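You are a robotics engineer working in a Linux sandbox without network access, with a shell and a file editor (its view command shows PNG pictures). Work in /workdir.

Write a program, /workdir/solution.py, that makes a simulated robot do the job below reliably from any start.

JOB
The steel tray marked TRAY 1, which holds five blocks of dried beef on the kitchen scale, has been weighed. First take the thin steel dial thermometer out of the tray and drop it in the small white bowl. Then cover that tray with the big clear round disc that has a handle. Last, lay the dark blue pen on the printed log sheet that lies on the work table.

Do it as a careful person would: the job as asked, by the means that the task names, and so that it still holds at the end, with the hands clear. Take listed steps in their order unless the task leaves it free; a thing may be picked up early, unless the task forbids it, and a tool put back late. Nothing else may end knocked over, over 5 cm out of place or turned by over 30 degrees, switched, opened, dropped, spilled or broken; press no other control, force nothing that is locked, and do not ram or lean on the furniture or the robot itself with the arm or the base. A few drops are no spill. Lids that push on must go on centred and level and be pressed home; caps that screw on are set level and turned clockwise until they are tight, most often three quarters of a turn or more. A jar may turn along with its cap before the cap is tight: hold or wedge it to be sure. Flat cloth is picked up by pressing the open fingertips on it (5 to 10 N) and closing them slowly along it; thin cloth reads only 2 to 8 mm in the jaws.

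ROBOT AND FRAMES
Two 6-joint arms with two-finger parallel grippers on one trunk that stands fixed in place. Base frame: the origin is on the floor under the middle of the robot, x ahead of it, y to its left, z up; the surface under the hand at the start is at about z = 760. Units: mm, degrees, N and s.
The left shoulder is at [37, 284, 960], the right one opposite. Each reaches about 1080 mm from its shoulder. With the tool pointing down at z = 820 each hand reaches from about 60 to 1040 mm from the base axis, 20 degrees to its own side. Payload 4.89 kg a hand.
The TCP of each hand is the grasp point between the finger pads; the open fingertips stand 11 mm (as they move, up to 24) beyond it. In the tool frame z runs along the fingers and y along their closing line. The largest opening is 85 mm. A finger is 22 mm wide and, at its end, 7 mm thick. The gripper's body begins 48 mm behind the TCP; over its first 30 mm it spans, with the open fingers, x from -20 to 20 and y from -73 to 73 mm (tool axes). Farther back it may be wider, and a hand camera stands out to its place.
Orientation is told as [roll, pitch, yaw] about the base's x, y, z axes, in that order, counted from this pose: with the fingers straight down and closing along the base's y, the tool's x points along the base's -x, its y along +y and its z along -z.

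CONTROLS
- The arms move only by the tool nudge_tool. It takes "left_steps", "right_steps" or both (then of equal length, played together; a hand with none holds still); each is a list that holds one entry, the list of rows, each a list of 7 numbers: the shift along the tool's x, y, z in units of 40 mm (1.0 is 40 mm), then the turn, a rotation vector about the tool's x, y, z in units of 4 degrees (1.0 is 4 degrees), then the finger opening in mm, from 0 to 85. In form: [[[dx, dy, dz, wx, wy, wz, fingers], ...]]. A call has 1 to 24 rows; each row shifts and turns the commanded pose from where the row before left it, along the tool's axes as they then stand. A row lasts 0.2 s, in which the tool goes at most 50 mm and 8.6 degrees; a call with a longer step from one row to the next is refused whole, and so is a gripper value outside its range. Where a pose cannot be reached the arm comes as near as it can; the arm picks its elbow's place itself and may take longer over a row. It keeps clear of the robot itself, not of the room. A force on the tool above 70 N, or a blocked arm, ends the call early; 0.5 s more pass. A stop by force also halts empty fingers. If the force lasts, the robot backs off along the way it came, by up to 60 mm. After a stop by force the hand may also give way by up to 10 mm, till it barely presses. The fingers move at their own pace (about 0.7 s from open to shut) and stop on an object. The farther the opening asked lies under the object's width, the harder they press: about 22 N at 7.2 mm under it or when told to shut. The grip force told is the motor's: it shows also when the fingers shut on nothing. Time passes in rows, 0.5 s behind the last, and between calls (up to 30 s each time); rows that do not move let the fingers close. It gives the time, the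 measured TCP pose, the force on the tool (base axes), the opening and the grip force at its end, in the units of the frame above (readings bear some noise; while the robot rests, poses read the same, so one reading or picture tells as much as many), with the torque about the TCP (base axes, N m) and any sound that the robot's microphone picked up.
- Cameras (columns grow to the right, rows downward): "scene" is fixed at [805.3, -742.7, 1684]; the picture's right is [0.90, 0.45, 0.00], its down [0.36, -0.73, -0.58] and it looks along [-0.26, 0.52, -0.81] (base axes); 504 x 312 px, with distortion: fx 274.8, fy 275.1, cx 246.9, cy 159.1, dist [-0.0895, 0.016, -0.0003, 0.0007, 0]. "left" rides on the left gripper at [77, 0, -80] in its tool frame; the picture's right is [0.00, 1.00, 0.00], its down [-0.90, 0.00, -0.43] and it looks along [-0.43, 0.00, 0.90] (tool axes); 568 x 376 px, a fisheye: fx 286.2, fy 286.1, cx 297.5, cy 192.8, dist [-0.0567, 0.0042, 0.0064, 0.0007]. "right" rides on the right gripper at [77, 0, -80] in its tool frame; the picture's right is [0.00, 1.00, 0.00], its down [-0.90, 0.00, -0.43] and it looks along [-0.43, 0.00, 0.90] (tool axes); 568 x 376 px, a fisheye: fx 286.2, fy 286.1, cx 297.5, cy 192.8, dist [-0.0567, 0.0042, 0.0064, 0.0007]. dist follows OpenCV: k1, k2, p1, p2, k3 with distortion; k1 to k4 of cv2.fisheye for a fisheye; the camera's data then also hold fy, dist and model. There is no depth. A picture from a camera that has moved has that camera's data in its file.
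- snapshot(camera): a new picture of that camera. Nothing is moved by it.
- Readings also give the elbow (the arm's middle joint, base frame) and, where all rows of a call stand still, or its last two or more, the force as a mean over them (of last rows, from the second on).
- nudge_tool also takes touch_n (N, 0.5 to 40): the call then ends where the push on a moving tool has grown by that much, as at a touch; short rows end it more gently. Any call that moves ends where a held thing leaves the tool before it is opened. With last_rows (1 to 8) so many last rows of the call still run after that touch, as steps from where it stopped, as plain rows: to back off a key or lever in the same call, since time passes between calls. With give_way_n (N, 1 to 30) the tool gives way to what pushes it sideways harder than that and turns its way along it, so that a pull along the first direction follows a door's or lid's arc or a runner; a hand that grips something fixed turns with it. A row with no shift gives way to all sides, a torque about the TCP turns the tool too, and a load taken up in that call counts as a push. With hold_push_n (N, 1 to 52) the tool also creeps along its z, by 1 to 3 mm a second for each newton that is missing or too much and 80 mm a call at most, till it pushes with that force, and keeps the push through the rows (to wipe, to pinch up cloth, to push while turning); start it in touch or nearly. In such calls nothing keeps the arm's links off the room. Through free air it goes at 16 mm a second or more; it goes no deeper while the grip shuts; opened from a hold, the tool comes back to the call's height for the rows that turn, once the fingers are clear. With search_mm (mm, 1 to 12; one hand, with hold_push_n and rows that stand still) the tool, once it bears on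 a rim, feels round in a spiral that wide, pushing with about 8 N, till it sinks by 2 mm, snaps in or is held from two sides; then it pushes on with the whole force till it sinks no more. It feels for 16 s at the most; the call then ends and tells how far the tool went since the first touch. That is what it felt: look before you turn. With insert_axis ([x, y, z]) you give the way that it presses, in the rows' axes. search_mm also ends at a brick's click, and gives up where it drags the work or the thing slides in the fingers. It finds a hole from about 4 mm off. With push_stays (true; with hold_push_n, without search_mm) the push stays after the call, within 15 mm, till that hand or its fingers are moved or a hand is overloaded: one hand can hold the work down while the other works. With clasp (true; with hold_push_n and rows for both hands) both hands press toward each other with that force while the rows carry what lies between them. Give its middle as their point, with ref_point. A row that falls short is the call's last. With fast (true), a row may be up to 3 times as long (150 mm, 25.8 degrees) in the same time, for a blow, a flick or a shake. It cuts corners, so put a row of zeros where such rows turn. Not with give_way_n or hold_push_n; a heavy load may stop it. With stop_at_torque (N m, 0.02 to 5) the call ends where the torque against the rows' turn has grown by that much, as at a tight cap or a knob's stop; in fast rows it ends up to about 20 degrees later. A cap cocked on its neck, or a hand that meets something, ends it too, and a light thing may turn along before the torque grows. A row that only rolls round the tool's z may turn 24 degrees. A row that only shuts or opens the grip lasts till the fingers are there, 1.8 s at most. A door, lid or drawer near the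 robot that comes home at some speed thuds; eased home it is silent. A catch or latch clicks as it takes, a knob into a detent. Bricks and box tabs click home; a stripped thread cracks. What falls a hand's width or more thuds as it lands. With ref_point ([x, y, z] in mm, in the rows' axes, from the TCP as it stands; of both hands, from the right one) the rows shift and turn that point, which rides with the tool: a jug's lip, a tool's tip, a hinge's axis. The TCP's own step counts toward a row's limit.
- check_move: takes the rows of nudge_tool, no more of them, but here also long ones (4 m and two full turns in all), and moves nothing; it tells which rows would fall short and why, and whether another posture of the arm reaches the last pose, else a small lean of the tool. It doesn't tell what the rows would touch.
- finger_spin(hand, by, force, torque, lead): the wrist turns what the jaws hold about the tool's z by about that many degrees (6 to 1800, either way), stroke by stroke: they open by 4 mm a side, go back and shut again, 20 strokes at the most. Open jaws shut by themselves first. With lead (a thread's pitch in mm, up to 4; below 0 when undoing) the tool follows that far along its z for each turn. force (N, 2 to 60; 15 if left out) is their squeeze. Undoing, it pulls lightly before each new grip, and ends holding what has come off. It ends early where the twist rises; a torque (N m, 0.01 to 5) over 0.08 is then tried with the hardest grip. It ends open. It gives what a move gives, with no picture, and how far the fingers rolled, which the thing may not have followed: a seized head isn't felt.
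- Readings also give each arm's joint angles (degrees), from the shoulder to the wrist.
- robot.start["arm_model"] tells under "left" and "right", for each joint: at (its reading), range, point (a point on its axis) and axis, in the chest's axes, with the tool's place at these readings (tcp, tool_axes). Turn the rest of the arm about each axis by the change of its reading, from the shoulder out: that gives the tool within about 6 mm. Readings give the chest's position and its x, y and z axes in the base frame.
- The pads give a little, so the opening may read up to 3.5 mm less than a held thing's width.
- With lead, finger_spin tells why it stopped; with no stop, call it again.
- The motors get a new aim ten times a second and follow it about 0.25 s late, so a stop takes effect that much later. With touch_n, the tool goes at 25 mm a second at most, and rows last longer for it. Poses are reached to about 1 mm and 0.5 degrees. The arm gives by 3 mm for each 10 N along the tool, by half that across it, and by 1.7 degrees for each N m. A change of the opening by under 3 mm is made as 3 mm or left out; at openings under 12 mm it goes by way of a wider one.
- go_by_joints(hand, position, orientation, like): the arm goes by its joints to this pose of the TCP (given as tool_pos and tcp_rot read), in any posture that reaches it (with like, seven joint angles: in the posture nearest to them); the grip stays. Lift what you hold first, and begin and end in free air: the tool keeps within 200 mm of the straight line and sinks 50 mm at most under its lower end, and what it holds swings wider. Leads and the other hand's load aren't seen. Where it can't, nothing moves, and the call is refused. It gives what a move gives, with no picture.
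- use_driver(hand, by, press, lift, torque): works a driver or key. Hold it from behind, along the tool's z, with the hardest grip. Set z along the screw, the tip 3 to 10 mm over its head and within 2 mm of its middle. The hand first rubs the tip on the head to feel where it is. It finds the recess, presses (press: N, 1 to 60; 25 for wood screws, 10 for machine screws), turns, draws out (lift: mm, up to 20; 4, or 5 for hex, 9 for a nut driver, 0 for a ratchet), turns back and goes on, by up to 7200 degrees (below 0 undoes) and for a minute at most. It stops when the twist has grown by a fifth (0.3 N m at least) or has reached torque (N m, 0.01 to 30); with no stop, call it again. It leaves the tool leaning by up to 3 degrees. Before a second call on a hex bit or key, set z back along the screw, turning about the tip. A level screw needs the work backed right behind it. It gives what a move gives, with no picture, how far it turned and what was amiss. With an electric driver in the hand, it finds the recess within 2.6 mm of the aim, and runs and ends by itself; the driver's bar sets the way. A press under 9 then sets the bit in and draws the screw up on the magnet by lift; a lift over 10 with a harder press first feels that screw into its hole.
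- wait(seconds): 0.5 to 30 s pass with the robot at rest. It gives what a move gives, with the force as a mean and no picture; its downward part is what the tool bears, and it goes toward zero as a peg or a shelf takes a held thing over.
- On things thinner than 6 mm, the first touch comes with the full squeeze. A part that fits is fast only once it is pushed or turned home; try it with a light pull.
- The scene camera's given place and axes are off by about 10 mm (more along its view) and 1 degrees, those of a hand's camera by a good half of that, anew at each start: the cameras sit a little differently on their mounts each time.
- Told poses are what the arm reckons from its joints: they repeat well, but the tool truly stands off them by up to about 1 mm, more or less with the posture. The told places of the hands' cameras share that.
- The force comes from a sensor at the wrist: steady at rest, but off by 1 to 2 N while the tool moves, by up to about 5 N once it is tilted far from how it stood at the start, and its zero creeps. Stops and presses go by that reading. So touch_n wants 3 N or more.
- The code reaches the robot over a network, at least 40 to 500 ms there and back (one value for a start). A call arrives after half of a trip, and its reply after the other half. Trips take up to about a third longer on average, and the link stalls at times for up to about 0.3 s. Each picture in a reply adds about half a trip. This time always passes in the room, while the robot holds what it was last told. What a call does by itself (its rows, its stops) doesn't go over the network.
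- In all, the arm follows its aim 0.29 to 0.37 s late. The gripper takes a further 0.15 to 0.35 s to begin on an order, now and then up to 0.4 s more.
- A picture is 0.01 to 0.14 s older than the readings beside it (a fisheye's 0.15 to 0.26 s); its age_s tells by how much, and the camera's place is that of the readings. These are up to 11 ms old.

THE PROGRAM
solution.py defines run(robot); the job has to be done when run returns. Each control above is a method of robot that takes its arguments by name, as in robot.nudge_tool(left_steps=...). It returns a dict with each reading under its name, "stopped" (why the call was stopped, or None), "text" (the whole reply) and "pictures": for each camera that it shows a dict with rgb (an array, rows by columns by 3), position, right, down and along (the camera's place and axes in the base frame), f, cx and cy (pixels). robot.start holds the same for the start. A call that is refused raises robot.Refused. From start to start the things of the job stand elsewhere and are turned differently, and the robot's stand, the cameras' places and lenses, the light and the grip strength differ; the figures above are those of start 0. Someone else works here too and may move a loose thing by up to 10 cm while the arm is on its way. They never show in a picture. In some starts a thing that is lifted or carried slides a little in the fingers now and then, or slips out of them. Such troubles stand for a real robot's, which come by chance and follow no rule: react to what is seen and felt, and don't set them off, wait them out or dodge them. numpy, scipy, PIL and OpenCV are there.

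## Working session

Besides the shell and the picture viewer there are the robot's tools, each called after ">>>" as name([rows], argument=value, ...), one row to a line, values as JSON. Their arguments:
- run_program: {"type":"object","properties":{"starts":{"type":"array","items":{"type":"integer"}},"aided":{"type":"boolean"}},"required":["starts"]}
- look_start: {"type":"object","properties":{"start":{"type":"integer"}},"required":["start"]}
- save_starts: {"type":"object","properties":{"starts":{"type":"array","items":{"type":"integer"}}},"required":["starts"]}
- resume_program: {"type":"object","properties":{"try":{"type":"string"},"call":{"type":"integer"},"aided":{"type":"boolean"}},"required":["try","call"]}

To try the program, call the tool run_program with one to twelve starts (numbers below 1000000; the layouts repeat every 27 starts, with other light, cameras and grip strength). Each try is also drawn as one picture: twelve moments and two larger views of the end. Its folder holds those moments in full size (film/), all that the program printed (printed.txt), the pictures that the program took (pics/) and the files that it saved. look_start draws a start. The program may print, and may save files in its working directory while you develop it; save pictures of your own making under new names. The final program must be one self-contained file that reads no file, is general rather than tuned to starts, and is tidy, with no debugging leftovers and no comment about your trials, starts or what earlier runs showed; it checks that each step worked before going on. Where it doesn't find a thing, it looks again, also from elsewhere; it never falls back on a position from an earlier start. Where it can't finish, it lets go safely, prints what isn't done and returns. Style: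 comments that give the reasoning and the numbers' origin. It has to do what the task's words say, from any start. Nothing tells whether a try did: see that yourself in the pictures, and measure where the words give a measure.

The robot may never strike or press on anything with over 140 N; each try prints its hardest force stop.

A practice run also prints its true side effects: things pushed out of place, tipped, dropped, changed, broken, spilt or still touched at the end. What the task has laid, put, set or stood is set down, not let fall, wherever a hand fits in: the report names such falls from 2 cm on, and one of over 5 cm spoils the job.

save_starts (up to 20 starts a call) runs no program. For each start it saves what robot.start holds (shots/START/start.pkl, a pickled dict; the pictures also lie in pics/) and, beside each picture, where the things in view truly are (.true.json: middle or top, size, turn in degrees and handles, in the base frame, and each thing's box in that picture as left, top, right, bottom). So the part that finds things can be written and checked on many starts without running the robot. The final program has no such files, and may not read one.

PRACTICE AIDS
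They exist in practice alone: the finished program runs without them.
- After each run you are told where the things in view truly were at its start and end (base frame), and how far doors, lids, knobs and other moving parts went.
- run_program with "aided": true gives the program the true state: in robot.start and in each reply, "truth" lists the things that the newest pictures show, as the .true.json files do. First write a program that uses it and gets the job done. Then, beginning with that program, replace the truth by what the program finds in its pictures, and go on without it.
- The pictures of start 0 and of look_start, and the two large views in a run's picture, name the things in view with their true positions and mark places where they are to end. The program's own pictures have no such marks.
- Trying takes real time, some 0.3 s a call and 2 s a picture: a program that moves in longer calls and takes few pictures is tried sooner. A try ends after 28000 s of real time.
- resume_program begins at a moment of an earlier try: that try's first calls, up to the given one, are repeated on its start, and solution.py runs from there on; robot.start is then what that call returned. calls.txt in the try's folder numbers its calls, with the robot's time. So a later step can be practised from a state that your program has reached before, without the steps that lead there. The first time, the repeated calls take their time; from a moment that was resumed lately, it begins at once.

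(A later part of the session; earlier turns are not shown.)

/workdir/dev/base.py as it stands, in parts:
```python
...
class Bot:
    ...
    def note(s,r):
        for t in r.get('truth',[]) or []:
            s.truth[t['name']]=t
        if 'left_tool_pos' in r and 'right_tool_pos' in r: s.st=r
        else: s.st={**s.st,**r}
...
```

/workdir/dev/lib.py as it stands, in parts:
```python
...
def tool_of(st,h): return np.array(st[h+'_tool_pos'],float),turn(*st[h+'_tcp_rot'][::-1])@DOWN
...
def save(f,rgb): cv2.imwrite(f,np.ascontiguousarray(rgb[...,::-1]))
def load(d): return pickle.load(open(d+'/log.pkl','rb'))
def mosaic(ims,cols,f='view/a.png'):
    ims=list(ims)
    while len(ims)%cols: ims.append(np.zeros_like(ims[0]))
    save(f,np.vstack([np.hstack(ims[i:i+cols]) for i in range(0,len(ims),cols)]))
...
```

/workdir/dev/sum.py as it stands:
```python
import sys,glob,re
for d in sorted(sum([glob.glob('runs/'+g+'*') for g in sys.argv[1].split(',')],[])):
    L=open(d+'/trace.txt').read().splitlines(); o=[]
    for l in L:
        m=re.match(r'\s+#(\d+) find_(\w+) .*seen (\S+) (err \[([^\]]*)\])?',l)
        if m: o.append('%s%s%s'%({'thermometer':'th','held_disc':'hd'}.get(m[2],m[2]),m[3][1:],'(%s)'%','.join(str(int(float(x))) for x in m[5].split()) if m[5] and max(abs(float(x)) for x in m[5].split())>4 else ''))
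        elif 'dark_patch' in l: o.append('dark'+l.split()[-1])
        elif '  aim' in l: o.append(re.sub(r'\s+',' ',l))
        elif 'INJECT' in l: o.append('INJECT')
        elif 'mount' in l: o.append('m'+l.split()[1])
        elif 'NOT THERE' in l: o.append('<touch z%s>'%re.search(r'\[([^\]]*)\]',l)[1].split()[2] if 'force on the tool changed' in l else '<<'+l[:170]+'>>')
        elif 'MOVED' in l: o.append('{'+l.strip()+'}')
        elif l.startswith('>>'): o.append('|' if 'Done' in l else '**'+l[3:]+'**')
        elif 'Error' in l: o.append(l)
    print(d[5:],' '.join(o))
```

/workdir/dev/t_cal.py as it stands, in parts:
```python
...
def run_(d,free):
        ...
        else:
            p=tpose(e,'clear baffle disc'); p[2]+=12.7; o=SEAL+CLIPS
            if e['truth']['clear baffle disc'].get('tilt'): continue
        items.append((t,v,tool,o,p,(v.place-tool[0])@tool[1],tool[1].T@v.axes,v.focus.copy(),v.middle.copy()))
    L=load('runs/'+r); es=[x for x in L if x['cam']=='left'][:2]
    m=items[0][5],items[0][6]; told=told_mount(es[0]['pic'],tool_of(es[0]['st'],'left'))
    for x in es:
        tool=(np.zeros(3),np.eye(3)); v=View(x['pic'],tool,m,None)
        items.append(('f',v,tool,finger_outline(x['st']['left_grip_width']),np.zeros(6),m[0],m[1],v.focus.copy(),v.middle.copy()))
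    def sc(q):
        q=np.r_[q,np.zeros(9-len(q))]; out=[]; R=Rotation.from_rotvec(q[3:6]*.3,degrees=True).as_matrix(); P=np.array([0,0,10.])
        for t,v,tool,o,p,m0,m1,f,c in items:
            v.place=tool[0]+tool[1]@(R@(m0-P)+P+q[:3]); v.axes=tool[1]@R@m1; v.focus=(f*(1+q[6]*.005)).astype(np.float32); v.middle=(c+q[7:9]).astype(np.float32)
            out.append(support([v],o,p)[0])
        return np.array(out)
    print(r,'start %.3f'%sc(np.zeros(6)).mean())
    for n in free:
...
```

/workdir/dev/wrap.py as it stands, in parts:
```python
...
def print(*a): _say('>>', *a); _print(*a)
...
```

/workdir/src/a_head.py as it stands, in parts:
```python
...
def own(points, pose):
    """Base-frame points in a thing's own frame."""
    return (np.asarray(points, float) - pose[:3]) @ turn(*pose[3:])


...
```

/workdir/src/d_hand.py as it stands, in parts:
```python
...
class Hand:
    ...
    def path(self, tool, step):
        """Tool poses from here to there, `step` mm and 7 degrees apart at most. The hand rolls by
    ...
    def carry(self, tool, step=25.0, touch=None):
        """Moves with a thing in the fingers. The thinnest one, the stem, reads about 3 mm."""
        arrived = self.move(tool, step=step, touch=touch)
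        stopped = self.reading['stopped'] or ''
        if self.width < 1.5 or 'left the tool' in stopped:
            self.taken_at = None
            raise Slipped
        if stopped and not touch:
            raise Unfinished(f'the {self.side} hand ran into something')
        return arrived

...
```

>>> run_program(starts=[6,11,12,14], aided=true)

```text
start 6: the program ran to its end; ended at 274 s after 98 calls; force stops 0; side effects: none; picture: runs/010_start6/film.png
truly, at the start (base frame, mm): dial thermometer middle [895.0, -128.0, 819.0], turned 4.0 degrees; small bowl middle [868.0, -288.0, 794.0], turned -171.0 degrees; clear baffle disc middle [457.0, -213.0, 778.0], turned -107.0 degrees; steel tray middle [897.0, 83.0, 806.0], turned -96.0 degrees; ballpoint pen middle [665.0, 306.0, 765.0], turned -81.0 degrees; batch log sheet middle [809.0, 341.0, 760.0], its own corners [[694.0, 475.0, 760.0], [707.0, 197.0, 760.0], [923.0, 206.0, 760.0], [910.0, 485.0, 760.0]], 100% lying open; scale on key middle [788.0, 143.0, 785.0], slid to -0.0 (shut 0.0, open 2.0); mixing bowl middle [680.0, -610.0, 810.0], turned -90.0 degrees; beef and onion block middle [869.0, -124.0, 807.0], turned -96.0 degrees
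truly, at the end (base frame, mm): dial thermometer middle [890.0, -210.0, 821.0], turned -7.0 degrees; small bowl middle [868.0, -288.0, 794.0], turned -171.0 degrees; clear baffle disc middle [457.0, -213.0, 778.0], turned -107.0 degrees; steel tray middle [897.0, 83.0, 806.0], turned -96.0 degrees; ballpoint pen middle [665.0, 306.0, 765.0], turned -81.0 degrees; batch log sheet middle [809.0, 341.0, 760.0], its own corners [[694.0, 475.0, 760.0], [707.0, 197.0, 760.0], [923.0, 206.0, 760.0], [910.0, 485.0, 760.0]], 100% lying open; beef and onion block middle [869.0, -124.0, 807.0], turned -96.0 degrees; beef and onion block middle [882.0, -31.0, 807.0], turned -96.0 degrees; tare key middle [779.0, 56.0, 785.0], slid to -0.0 (shut 0.0, open 2.0); beef and onion block middle [894.0, 71.0, 807.0], turned -96.0 degrees; baking paper liner middle [897.0, 83.0, 799.0], its own corners [[833.0, 339.0, 799.0], [781.0, -154.0, 799.0], [961.0, -173.0, 799.0], [1013.0, 321.0, 799.0]], 100% lying open; kitchen scale middle [850.0, 91.0, 778.0], turned -96.0 degrees; scale on key middle [788.0, 143.0, 785.0], slid to -0.0 (shut 0.0, open 2.0); dark beef block middle [904.0, 172.0, 807.0], turned -96.0 degrees; flashlight middle [1122.0, -21.0, 970.0], turned -70.0 degrees; flashlight tail button middle [1122.0, -21.0, 1057.0], slid to -0.0 (shut 0.0, open 2.0)
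truly, parts that move: scale on key slides from 0 (shut) to 2 (open) mm: -0 at the start, -0 to -0 on the way, -0 at the end; door latch turns from 0 (shut) to 90 (open) degrees: 0 at the start, 0 to 0 on the way, 0 at the end; tare key slides from 0 (shut) to 2 (open) mm: -0 at the start, -0 to -0 on the way, -0 at the end; dryer door turns from 0 (shut) to 115 (open) degrees: 0 at the start, 0 to 0 on the way, 0 at the end; flashlight tail button slides from 0 (shut) to 2 (open) mm: -0 at the start, -0 to -0 on the way, -0 at the end
The thermometer slipped out of the fingers.
The thermometer is not in its place; trying again.
Stopped, because the thermometer was not found. Not done: thermometer into the bowl, disc onto the tray, pen onto the log sheet.

start 11: the program ran to its end; ended at 310 s after 146 calls; force stops 0; side effects: none; picture: runs/010_start11/film.png
truly, at the start (base frame, mm): dial thermometer middle [895.0, -128.0, 819.0], turned 4.0 degrees; small bowl middle [925.0, -374.0, 794.0], turned 55.0 degrees; clear baffle disc middle [556.0, -233.0, 778.0], turned 7.0 degrees; steel tray middle [897.0, 83.0, 806.0], turned -96.0 degrees; ballpoint pen middle [561.0, 114.0, 765.0], turned -85.0 degrees; batch log sheet middle [809.0, 341.0, 760.0], its own corners [[694.0, 475.0, 760.0], [707.0, 197.0, 760.0], [923.0, 206.0, 760.0], [910.0, 485.0, 760.0]], 100% lying open; scale on key middle [788.0, 143.0, 785.0], slid to -0.0 (shut 0.0, open 2.0); tare key middle [779.0, 56.0, 785.0], slid to -0.0 (shut 0.0, open 2.0); mixing bowl middle [680.0, -610.0, 810.0], turned -90.0 degrees
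truly, at the end (base frame, mm): dial thermometer middle [932.0, -375.0, 829.0], turned -14.0 degrees; small bowl middle [925.0, -374.0, 794.0], turned 55.0 degrees; clear baffle disc middle [890.0, 79.0, 835.0], turned 39.0 degrees; steel tray middle [897.0, 84.0, 806.0], turned -96.0 degrees; ballpoint pen middle [748.0, 358.0, 765.0], turned -87.0 degrees; batch log sheet middle [809.0, 341.0, 760.0], its own corners [[694.0, 475.0, 760.0], [707.0, 197.0, 760.0], [923.0, 206.0, 760.0], [910.0, 485.0, 760.0]], 100% lying open; mixing bowl middle [680.0, -610.0, 810.0], turned -90.0 degrees; scale on key middle [788.0, 143.0, 785.0], slid to -0.0 (shut 0.0, open 2.0); scoop middle [665.0, -775.0, 781.0], turned 0.0 degrees; paper clip middle [801.0, 459.0, 761.0], turned -86.0 degrees; open foil bag middle [610.0, -925.0, 883.0]; dark beef block middle [914.0, 264.0, 807.0], turned -96.0 degrees; tare key middle [779.0, 56.0, 785.0], slid to -0.0 (shut 0.0, open 2.0); dark beef block middle [899.0, 170.0, 807.0], turned -95.0 degrees; marker pen middle [799.0, -637.0, 768.0], turned 178.0 degrees; kitchen scale middle [850.0, 91.0, 778.0], turned -96.0 degrees
truly, parts that move: scale on key slides from 0 (shut) to 2 (open) mm: -0 at the start, -0 to -0 on the way, -0 at the end; tare key slides from 0 (shut) to 2 (open) mm: -0 at the start, -0 to -0 on the way, -0 at the end; door latch turns from 0 (shut) to 90 (open) degrees: 0 at the start, 0 to 0 on the way, 0 at the end; dryer door turns from 0 (shut) to 115 (open) degrees: 0 at the start, 0 to 0 on the way, 0 at the end; flashlight tail button slides from 0 (shut) to 2 (open) mm: -0 at the start, -0 to -0 on the way, -0 at the end
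The thermometer slipped out of the fingers.
The thermometer is not in its place; trying again.
solution.py:915: UserWarning: Gimbal lock detected. Setting third angle to zero since it is not possible to uniquely determine all angles.
  pose = held_pose(hand.tool, grip)
solution.py:898: UserWarning: Gimbal lock detected. Setting third angle to zero since it is not possible to uniquely determine all angles.
  lowest = placed([(0, 0, 0), (STEM_END, 0, 0)], held_pose(tool, grip))[:, 2] - (DIAL_R, 0)
Done: thermometer into the bowl.
The disc slipped out of the fingers.
The disc is not in its place; trying again.
Done: disc onto the tray.
The pen slipped out of the fingers.
The pen is not in its place; trying again.
Done: pen onto the log sheet.

start 12: the program ran to its end; ended at 282 s after 123 calls; force stops 0; side effects: beef tipped; beef tipped; beef was pushed out of place; beef was pushed out of place; picture: runs/010_start12/film.png
truly, at the start (base frame, mm): dial thermometer middle [895.0, -128.0, 819.0], turned 4.0 degrees; small bowl middle [756.0, -379.0, 794.0], turned 179.0 degrees; clear baffle disc middle [501.0, -316.0, 778.0], turned -91.0 degrees; steel tray middle [897.0, 83.0, 806.0], turned -96.0 degrees; ballpoint pen middle [597.0, 67.0, 765.0], turned 41.0 degrees; batch log sheet middle [809.0, 341.0, 760.0], its own corners [[694.0, 475.0, 760.0], [707.0, 197.0, 760.0], [923.0, 206.0, 760.0], [910.0, 485.0, 760.0]], 100% lying open; scale on key middle [788.0, 143.0, 785.0], slid to -0.0 (shut 0.0, open 2.0); tare key middle [779.0, 56.0, 785.0], slid to -0.0 (shut 0.0, open 2.0); beef and onion block middle [869.0, -124.0, 807.0], turned -96.0 degrees
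truly, at the end (base frame, mm): dial thermometer middle [763.0, -381.0, 829.0], turned 3.0 degrees; small bowl middle [756.0, -379.0, 794.0], turned 179.0 degrees; clear baffle disc middle [889.0, 88.0, 846.0], turned -59.0 degrees; steel tray middle [893.0, 85.0, 806.0], turned -87.0 degrees; ballpoint pen middle [597.0, 67.0, 765.0], turned 41.0 degrees; batch log sheet middle [809.0, 341.0, 760.0], its own corners [[694.0, 475.0, 760.0], [707.0, 197.0, 760.0], [923.0, 206.0, 760.0], [910.0, 485.0, 760.0]], 100% lying open; door latch middle [985.0, 93.0, 1213.0], turned to 0.0 degrees (shut 0.0, open 90.0); scale on key middle [788.0, 143.0, 785.0], slid to -0.0 (shut 0.0, open 2.0); tare key middle [779.0, 56.0, 785.0], slid to -0.0 (shut 0.0, open 2.0); beef and onion block middle [896.0, 66.0, 819.0], turned 95.0 degrees; mixing bowl middle [680.0, -610.0, 810.0], turned -90.0 degrees; dark beef block middle [894.0, 137.0, 807.0], turned 92.0 degrees; baking paper liner middle [893.0, 85.0, 799.0], its own corners [[789.0, 327.0, 799.0], [817.0, -168.0, 799.0], [998.0, -158.0, 799.0], [970.0, 337.0, 799.0]], 100% lying open; kitchen scale middle [850.0, 91.0, 778.0], turned -96.0 degrees; dark beef block middle [882.0, 281.0, 807.0], turned -92.0 degrees; beef and onion block middle [906.0, -26.0, 807.0], turned -87.0 degrees
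truly, parts that move: scale on key slides from 0 (shut) to 2 (open) mm: -0 at the start, -0 to -0 on the way, -0 at the end; tare key slides from 0 (shut) to 2 (open) mm: -0 at the start, -0 to -0 on the way, -0 at the end; door latch turns from 0 (shut) to 90 (open) degrees: 0 at the start, 0 to 0 on the way, 0 at the end; dryer door turns from 0 (shut) to 115 (open) degrees: 0 at the start, 0 to 0 on the way, 0 at the end; flashlight tail button slides from 0 (shut) to 2 (open) mm: -0 at the start, -0 to -0 on the way, -0 at the end
The thermometer slipped out of the fingers.
The thermometer is not in its place; trying again.
solution.py:915: UserWarning: Gimbal lock detected. Setting third angle to zero since it is not possible to uniquely determine all angles.
  pose = held_pose(hand.tool, grip)
solution.py:898: UserWarning: Gimbal lock detected. Setting third angle to zero since it is not possible to uniquely determine all angles.
  lowest = placed([(0, 0, 0), (STEM_END, 0, 0)], held_pose(tool, grip))[:, 2] - (DIAL_R, 0)
solution.py:924: UserWarning: Gimbal lock detected. Setting third angle to zero since it is not possible to uniquely determine all angles.
  too_far = held_pose(stop, grip)[0] - self.tray[0]
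Done: thermometer into the bowl.
The disc slipped out of the fingers.
The disc is not in its place; trying again.
The disc is not in its place; trying again.
Stopped, because the disc was not found. Not done: disc onto the tray, pen onto the log sheet.

start 14: the program ran to its end; ended at 310 s after 146 calls; force stops 0; side effects: beef tipped; beef was pushed out of place; picture: runs/010_start14/film.png
truly, at the start (base frame, mm): dial thermometer middle [845.0, -128.0, 819.0], turned 4.0 degrees; small bowl middle [867.0, -391.0, 794.0], turned 1.0 degrees; clear baffle disc middle [422.0, -172.0, 778.0], turned 145.0 degrees; steel tray middle [847.0, 83.0, 806.0], turned -96.0 degrees; ballpoint pen middle [558.0, 136.0, 765.0], turned -26.0 degrees; batch log sheet middle [759.0, 341.0, 760.0], its own corners [[644.0, 475.0, 760.0], [657.0, 197.0, 760.0], [873.0, 206.0, 760.0], [860.0, 485.0, 760.0]], 100% lying open; scale on key middle [738.0, 143.0, 785.0], slid to -0.0 (shut 0.0, open 2.0); dark beef block middle [865.0, 265.0, 807.0], turned -96.0 degrees; tare key middle [729.0, 56.0, 785.0], slid to -0.0 (shut 0.0, open 2.0); dark beef block middle [854.0, 172.0, 807.0], turned -96.0 degrees; paper clip middle [751.0, 459.0, 761.0], turned -86.0 degrees; kitchen scale middle [800.0, 91.0, 778.0], turned -96.0 degrees; beef and onion block middle [844.0, 71.0, 807.0], turned -96.0 degrees; baking paper liner middle [847.0, 83.0, 799.0], its own corners [[783.0, 339.0, 799.0], [731.0, -154.0, 799.0], [911.0, -173.0, 799.0], [963.0, 321.0, 799.0]], 100% lying open; dryer door middle [982.0, 269.0, 1236.0], turned to 0.0 degrees (shut 0.0, open 115.0); beef and onion block middle [819.0, -124.0, 807.0], turned -96.0 degrees
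truly, at the end (base frame, mm): dial thermometer middle [871.0, -393.0, 829.0], turned -62.0 degrees; small bowl middle [867.0, -391.0, 794.0], turned 1.0 degrees; clear baffle disc middle [840.0, 82.0, 840.0], turned -179.0 degrees; steel tray middle [846.0, 84.0, 806.0], turned -95.0 degrees; ballpoint pen middle [698.0, 339.0, 765.0], turned -88.0 degrees; batch log sheet middle [759.0, 341.0, 760.0], its own corners [[644.0, 475.0, 760.0], [657.0, 197.0, 760.0], [873.0, 206.0, 760.0], [860.0, 485.0, 760.0]], 100% lying open; mixing bowl middle [630.0, -610.0, 810.0], turned -90.0 degrees; scale on key middle [738.0, 143.0, 785.0], slid to -0.0 (shut 0.0, open 2.0); dark beef block middle [853.0, 202.0, 821.0], turned 77.0 degrees; dark beef block middle [861.0, 259.0, 807.0], turned -100.0 degrees; paper clip middle [751.0, 459.0, 761.0], turned -86.0 degrees; scoop middle [615.0, -775.0, 781.0], turned 0.0 degrees; marker pen middle [749.0, -637.0, 768.0], turned 178.0 degrees; tare key middle [729.0, 56.0, 785.0], slid to -0.0 (shut 0.0, open 2.0); open foil bag middle [560.0, -925.0, 883.0]; kitchen scale middle [800.0, 91.0, 778.0], turned -96.0 degrees
truly, parts that move: scale on key slides from 0 (shut) to 2 (open) mm: -0 at the start, -0 to -0 on the way, -0 at the end; tare key slides from 0 (shut) to 2 (open) mm: -0 at the start, -0 to -0 on the way, -0 at the end; dryer door turns from 0 (shut) to 115 (open) degrees: 0 at the start, 0 to 0 on the way, 0 at the end; flashlight tail button slides from 0 (shut) to 2 (open) mm: -0 at the start, -0 to -0 on the way, -0 at the end; door latch turns from 0 (shut) to 90 (open) degrees: 0 at the start, 0 to 0 on the way, 0 at the end
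The thermometer slipped out of the fingers.
The thermometer is not in its place; trying again.
solution.py:915: UserWarning: Gimbal lock detected. Setting third angle to zero since it is not possible to uniquely determine all angles.
  pose = held_pose(hand.tool, grip)
solution.py:898: UserWarning: Gimbal lock detected. Setting third angle to zero since it is not possible to uniquely determine all angles.
  lowest = placed([(0, 0, 0), (STEM_END, 0, 0)], held_pose(tool, grip))[:, 2] - (DIAL_R, 0)
solution.py:924: UserWarning: Gimbal lock detected. Setting third angle to zero since it is not possible to uniquely determine all angles.
  too_far = held_pose(stop, grip)[0] - self.tray[0]
Done: thermometer into the bowl.
The disc slipped out of the fingers.
The disc is not in its place; trying again.
Done: disc onto the tray.
The pen slipped out of the fingers.
The pen is not in its place; trying again.
Done: pen onto the log sheet.
```

```bash
cd /workdir && python dev/sum.py 010 | cut -c1-1100; grep -B1 'INJECT drop disc' runs/010*/trace.txt | cut -c1-120; cat > /tmp/a.py <<'E'
exec(open('dev/lib.py').read())
ims=[]
for d in ('010_start11','010_start12','010_start14'):
    L=load('runs/'+d); b=[i for i,e in enumerate(L) if e['tag']=='tray'][2]
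    print(d,L[b]['truth']['clear baffle disc']); ims.append(L[b]['pic']['rgb'])
L=load('runs/010_start6'); ims+=[L[i]['pic']['rgb'] for i in [i for i,e in enumerate(L) if e['tag']=='thermometer'][2:5]]
mosaic([cv2.resize(np.asarray(i),None,fx=.85,fy=.85,interpolation=cv2.INTER_AREA) for i in ims],3)
E
python /tmp/a.py
```

```text
010_start11 m0.83 tray.67  aim [ 0.06 -0.05 0. ] left [-1.4 -1.2] m0.87 bowl.97  aim [ 0.09 -0.49 -0. ] left [-0.2 -0.5] th.70 th.87 INJECT **The thermometer slipped out of the fingers.** bowl.92 dark0.10 bowl.94 dark0.11 **The thermometer is not in its place; trying again.** th.81 th.84 bowl.95 bowl.93 bowl.91 dark0.34 | disc.90 disc.96 hd.44 hd.39 INJECT **The disc slipped out of the fingers.** tray.54 disc.09(95,236,12) tray.56 disc.10(56,165,24) **The disc is not in its place; trying again.** disc.52(3,6,0) disc.84 disc.92 hd.39 hd.42 hd.40 <touch z855.> tray.62 disc.67 | sheet.75 pen.87 pen.89 INJECT **The pen slipped out of the fingers.** sheet.73 pen.52(-2,77,0) **The pen is not in its place; trying again.** pen.89 pen.90 sheet.73 pen.91 |
010_start12 m0.85 tray.73  aim [-0.37 -0.06 0. ] left [-0.6 0.9] m0.89 bowl.92  aim [-0.36 0.41 0. ] left [0. 0.2] th.84 th.90 INJECT **The thermometer slipped out of the fingers.** bowl.97 dark0.11 bowl.95 dark0.06 **The thermometer is not in its place; trying again.** th.79 th.87 bowl.93 bowl.78 bowl.97 dark0.23 | disc.91 disc.95 hd.54 hd.40 INJECT {MOVED steel tray [897.0, 83.0, 806.0] [893.0, 85.0, 806.0]} **The disc slipped out of the fingers.** tray.62 disc.14(156,260,65) tray.67 disc.06(216,205,56) **The disc is not in its place; trying again.** disc.92 disc.78 hd.53 hd.41 hd.35 <touch z869.> tray.58 disc.20(75,32,-59) tray.62 disc.15(94,20,-59) **The disc is not in its place; trying again.** disc.14(-227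,222,-68) disc.07(-556,-16,-68) disc.17(-109,-285,-12) disc.13(-411,84,-12) disc.14(20,21,-12) disc.15(-265,34,-12) disc.08(-555,-23,-68) disc.09(-122,-544,-12) disc.14(-412,83,-12) disc.14(5,1,-12) disc.16(-266,35,-12) **Stopped, because the disc was not found. Not done: disc onto the tray, pen onto the log sheet.**
010_start14 m0.81 tray.73  aim [-0.22 -0.14 0. ] left [-2.3 0.5] m0.87 bowl.98  aim [ 0.03 -0.21 -0. ] left [ 0.2 -0.8] th.84 th.88 INJECT **The thermometer slipped out of the fingers.** bowl.91 dark0.10 bowl.96 dark0.10 **The thermometer is not in its place; trying again.** th.77 th.86(-13,-5,2) th.84 bowl.94 bowl.92 bowl.91 dark0.27 | disc.84 disc.96 hd.66 hd.55 INJECT **The disc slipped out of the fingers.** tray.56 disc.08(149,116,24) tray.64 disc.08(150,117,24) **The disc is not in its place; trying again.** disc.83 disc.91 hd.55 hd.60 hd.38 <touch z860.> tray.65 disc.46(1,1,-6) | sheet.74 pen.94 pen.97 INJECT **The pen slipped out of the fingers.** sheet.77 pen.95 **The pen is not in its place; trying again.** pen.93 pen.93 sheet.76 pen.93 |
010_start6 m0.77 tray.72(-5,-5,0)  aim [-0.49 -0.41 -0. ] left [-2.3 -0.4] m0.85 bowl.99  aim [-0.5 0.1 0. ] left [-2.2 -1. ] th.81 th.87 INJECT **The thermometer slipped out of the fingers.** bowl.93 dark0.10 bowl.97 dark0.08 **The thermometer is not in its place; trying again.** th.66(-53,124,-2) th.46(-57,123,5) th.59(39,-7,-53) th.38(-63,55,-8) th.52(69,82,-2) th.66 th.67(-5,2,2) th.73(41,-12,-53) th.38(-59,51,-6) th.59(-53,132,-2) th.44(-45,127,-7) th.57(-51,127,-2) th.69 th.59(35,-12,-21) th.39(-61,48,-2) th.51(68,83,-2) th.68 th.65(-5,2,2) th.65(40,-12,-53) th.38(-61,51,-7) th.57(-52,132,-2) th.44(-45,125,-5) **Stopped, because the thermometer was not found. Not done: thermometer into the bowl, disc onto the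 tray, pen onto the log sheet.**
runs/010_start11/trace.txt-147.1 l [728. -56. 892.] yaw 25 lean 12 w 7.5 F [-0.  1. -5.] el 68 
runs/010_start11/trace.txt:INJECT drop disc
--
runs/010_start12/trace.txt-142.4 l [ 626. -123.  891.] yaw -79 lean 12 w 7.6 F [-1. -0. -6.] el 76 
runs/010_start12/trace.txt:INJECT drop disc
--
runs/010_start14/trace.txt-161.0 l [627. -34. 893.] yaw -16 lean 11 w 7.5 F [ 0.  1. -5.] el 88 
runs/010_start14/trace.txt:INJECT drop disc
010_start11 {'name': 'clear baffle disc', 'centre': [736.0, -59.0, 822.0], 'size': [312.0, 312.0, 35.0], 'yaw': 26.0, 'tilt': 17, 'foot_top_z': [743.0, 901.0], 'handles': [[733.0, -59.0, 834.0]]}
010_start12 {'name': 'clear baffle disc', 'centre': [630.0, -131.0, 778.0], 'size': [312.0, 312.0, 35.0], 'yaw': -81.0, 'tilt': 0, 'foot_top_z': [760.0, 795.0], 'handles': [[630.0, -131.0, 790.0]]}
010_start14 {'name': 'clear baffle disc', 'centre': [628.0, -37.0, 811.0], 'size': [312.0, 312.0, 35.0], 'yaw': 164.0, 'tilt': 13, 'foot_top_z': [754.0, 869.0], 'handles': [[625.0, -37.0, 823.0]]}
```

View /workdir/view/a.png

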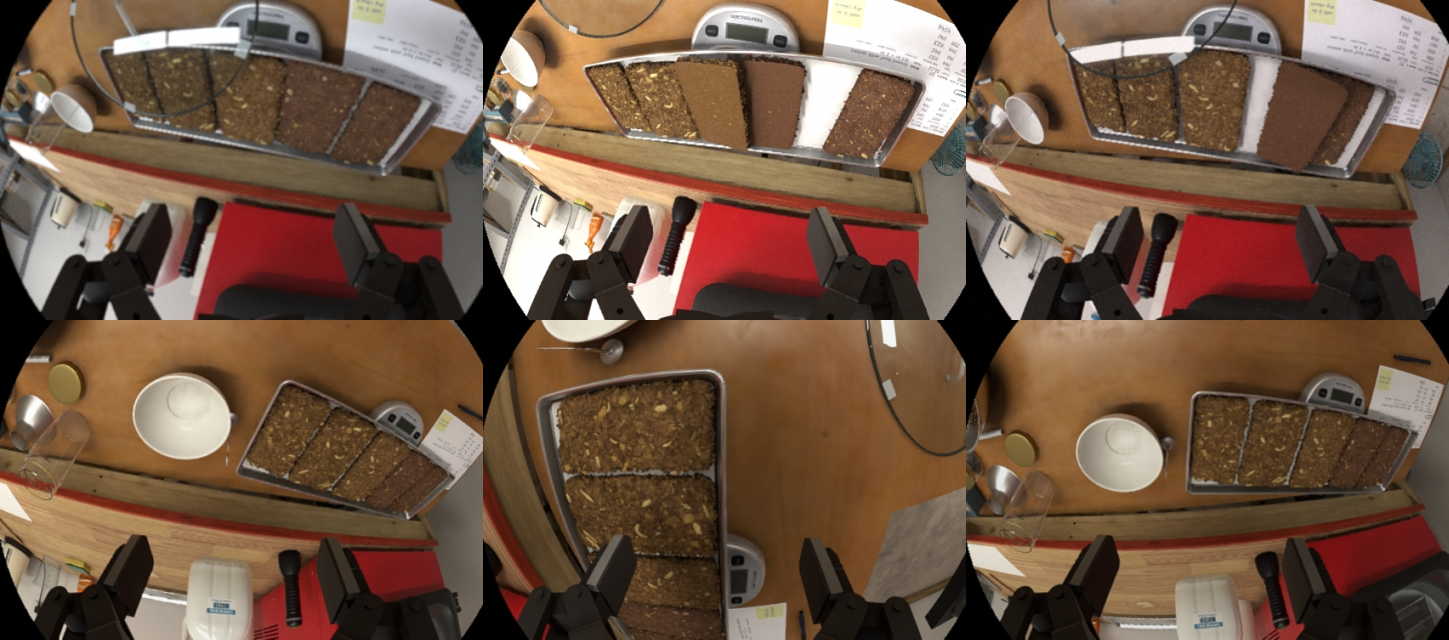

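```bash
cd /workdir && cat > /tmp/a.py <<'E'
exec(open('dev/lib.py').read())
rows=[]
for s in range(27):
    T={}
    for f in glob.glob(f'shots/{s}/pics/*.true.json'):
        j=json.load(open(f)); j=j if isinstance(j,list) else j.get('things',j)
        for t in j: T[t['name']]=t
    try: tr=np.r_[T['steel tray']['centre'],-96,0,0]
    except KeyError: print(s,list(T)); continue
    o=lambda n: own(T[n]['centre'],tr)[:2] if n in T else np.full(2,np.nan)
    d,b,p=o('clear baffle disc'),o('small bowl'),o('ballpoint pen')
    way=np.linspace(d,(0,-270),50)
    print(s,tr[:2],'disc',d.round(),'bowl',b.round(),'pen',p.round(),'gap0 %.0f way %.0f'%(np.linalg.norm(d-b),np.linalg.norm(way-b,axis=1).min()))
E
python /tmp/a.py
```

```text
0 [847.  83.] disc [ 447. -424.] bowl [452.  47.] pen [  76. -262.] gap0 471 way 447
1 [847.  33.] disc [ 312. -308.] bowl [404.  21.] pen [ -72. -285.] gap0 342 way 342
2 [897.  83.] disc [ 402. -423.] bowl [410. -52.] pen [  56. -298.] gap0 371 way 349
3 [847.  83.] disc [ 403. -370.] bowl [420.  26.] pen [  80. -273.] gap0 396 way 388
4 [847.  83.] disc [ 393. -395.] bowl [477.  41.] pen [  79. -177.] gap0 444 way 441
5 [847.  83.] disc [ 346. -379.] bowl [448.   7.] pen [   1. -332.] gap0 399 way 399
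6 [897.  83.] disc [ 340. -407.] bowl [372.  10.] pen [-198. -254.] gap0 418 way 398
7 [847.  83.] disc [ 298. -456.] bowl [ 451. -141.] pen [  71. -276.] gap0 351 way 349
8 [847. 133.] disc [ 299. -417.] bowl [426.  89.] pen [ -90. -301.] gap0 522 way 510
9 [847.  83.] disc [ 294. -364.] bowl [408. 112.] pen [-102. -304.] gap0 490 way 489
10 [897.  83.] disc [ 319. -324.] bowl [382.  13.] pen [  46. -197.] gap0 343 way 343
11 [897.  83.] disc [ 350. -306.] bowl [452.  76.] pen [   4. -337.] gap0 395 way 395
12 [897.  83.] disc [ 438. -352.] bowl [474. -92.] pen [  47. -297.] gap0 263 way 262
13 [897. 133.] disc [ 346. -389.] bowl [459. 106.] pen [  60. -261.] gap0 508 way 505
14 [847.  83.] disc [ 298. -396.] bowl [469.  69.] pen [ -23. -293.] gap0 496 way 495
15 [847.  83.] disc [ 341. -423.] bowl [383.  78.] pen [  -5. -246.] gap0 503 way 474
16 [897.  83.] disc [ 413. -411.] bowl [405.  99.] pen [-110. -300.] gap0 510 way 480
17 [847. 133.] disc [ 284. -402.] bowl [400.   5.] pen [ -23. -251.] gap0 423 way 418
18 [897.  33.] disc [ 446. -419.] bowl [381. 131.] pen [-129. -327.] gap0 553 way 501
19 [847.  83.] disc [ 346. -400.] bowl [399. 105.] pen [ -69. -286.] gap0 508 way 492
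20 [847.  33.] disc [ 356. -363.] bowl [474. -37.] pen [-108. -275.] gap0 347 way 347
21 [847.  83.] disc [ 324. -367.] bowl [412.  96.] pen [ -36. -264.] gap0 471 way 469
22 [847.  83.] disc [ 380. -393.] bowl [467. -13.] pen [  78. -275.] gap0 390 way 388
23 [847.  33.] disc [ 415. -406.] bowl [396.  56.] pen [ -96. -296.] gap0 462 way 433
24 [897.  33.] disc [ 369. -363.] bowl [430.  35.] pen [ -54. -265.] gap0 403 way 401
25 [847.  83.] disc [ 399. -306.] bowl [454. 106.] pen [ -47. -256.] gap0 416 way 416
26 [847.  83.] disc [ 305. -406.] bowl [405.  27.] pen [  93. -186.] gap0 444 way 436
```

```bash
cd /workdir && cat > /tmp/a.py <<'E'
exec(open('dev/lib.py').read())
for d in sorted(glob.glob('runs/0*')):
    if not os.path.exists(d+'/log.pkl'): continue
    try: L=load(d)
    except Exception as x: continue
    o=[]
    for e in L:
        if not isinstance(e,dict) or 'st' not in e: continue
        w=e['st']['left_grip_width']; T=e['truth'].get('clear baffle disc') if e.get('truth') else None
        if T and 5<w<11 and e['cam']=='left' and 'handles' in T and np.linalg.norm(np.subtract(T['handles'][0],e['st']['left_tool_pos']))<50:
            tool=tool_of(e['st'],'left'); o.append('%s t%s'%(((np.array(T['handles'][0])-tool[0])@tool[1]).round().astype(int),T.get('tilt')))
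    pr=open(d+'/printed.txt').read()
    print(d[5:],' '.join(o).replace('  ',' '),'SLIP' if 'slip' in pr.lower() or 'left the tool' in pr else '')
E
python /tmp/a.py
```

```text
003_start0  
004_start1 [ 1 -1 10] t0 [ 0 0 10] t0 [ 0 0 10] t0 [ 5 0 19] t4 
005_start2 [ 2 0 13] t0 [ 3 0 17] t1 [ 2 0 18] t0 
005_start3 [1 0 8] t0 [1 0 7] t0 [1 1 8] t0 
005_start5 [0 1 8] t0 [0 0 8] t0 [0 0 8] t0 
005_start7 [0 0 8] t0 [0 0 8] t0 [0 0 8] t0 
005_start8 [0 0 7] t0 [0 1 7] t0 [0 0 6] t0 
005_start9 [-1 0 8] t0 [-1 1 8] t0 [-1 1 9] t0 
006_start4 [-5 0 8] t0 [-5 0 8] t0 [-5 0 8] t0 
007_start10 [-5 0 7] t0 [-5 0 8] t0 [-6 0 7] t0 [-5 0 8] t0 [-5 0 8] t0 [-5 1 8] t0 [-5 0 8] t0 [-5 0 8] t0 [-5 0 8] t0 SLIP
007_start13 [-2 1 8] t0 [-2 0 7] t0 [-2 1 7] t0 
007_start16 [-1 -1 7] t0 [-1 0 7] t0 [0 0 7] t0 
007_start18  SLIP
007_start26 [-1 1 7] t0 [-1 1 7] t0 [-1 0 7] t0 [0 1 7] t0 SLIP
007_start4 [-5 0 6] t0 [-5 0 6] t0 [-5 0 7] t0 
008_start10 [7 0 5] t0 [6 0 5] t0 [ 6 -1 5] t0 SLIP
008_start18 [2 0 8] t0 [2 0 8] t0 [2 0 8] t1 
009_start11  SLIP
009_start12  SLIP
009_start14  SLIP
009_start6  SLIP
010_start11 [-1 0 7] t0 [-1 0 7] t0 [1 0 8] t17 [2 0 8] t17 [1 0 8] t1 SLIP
010_start12 [0 0 6] t0 [0 0 5] t0 [1 0 6] t0 [1 0 6] t0 [ 2 -1 9] t0 SLIP
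010_start14 [-1 0 6] t0 [-1 0 7] t0 [0 1 8] t13 [0 1 8] t13 [-1 0 7] t1 SLIP
010_start6  SLIP
```

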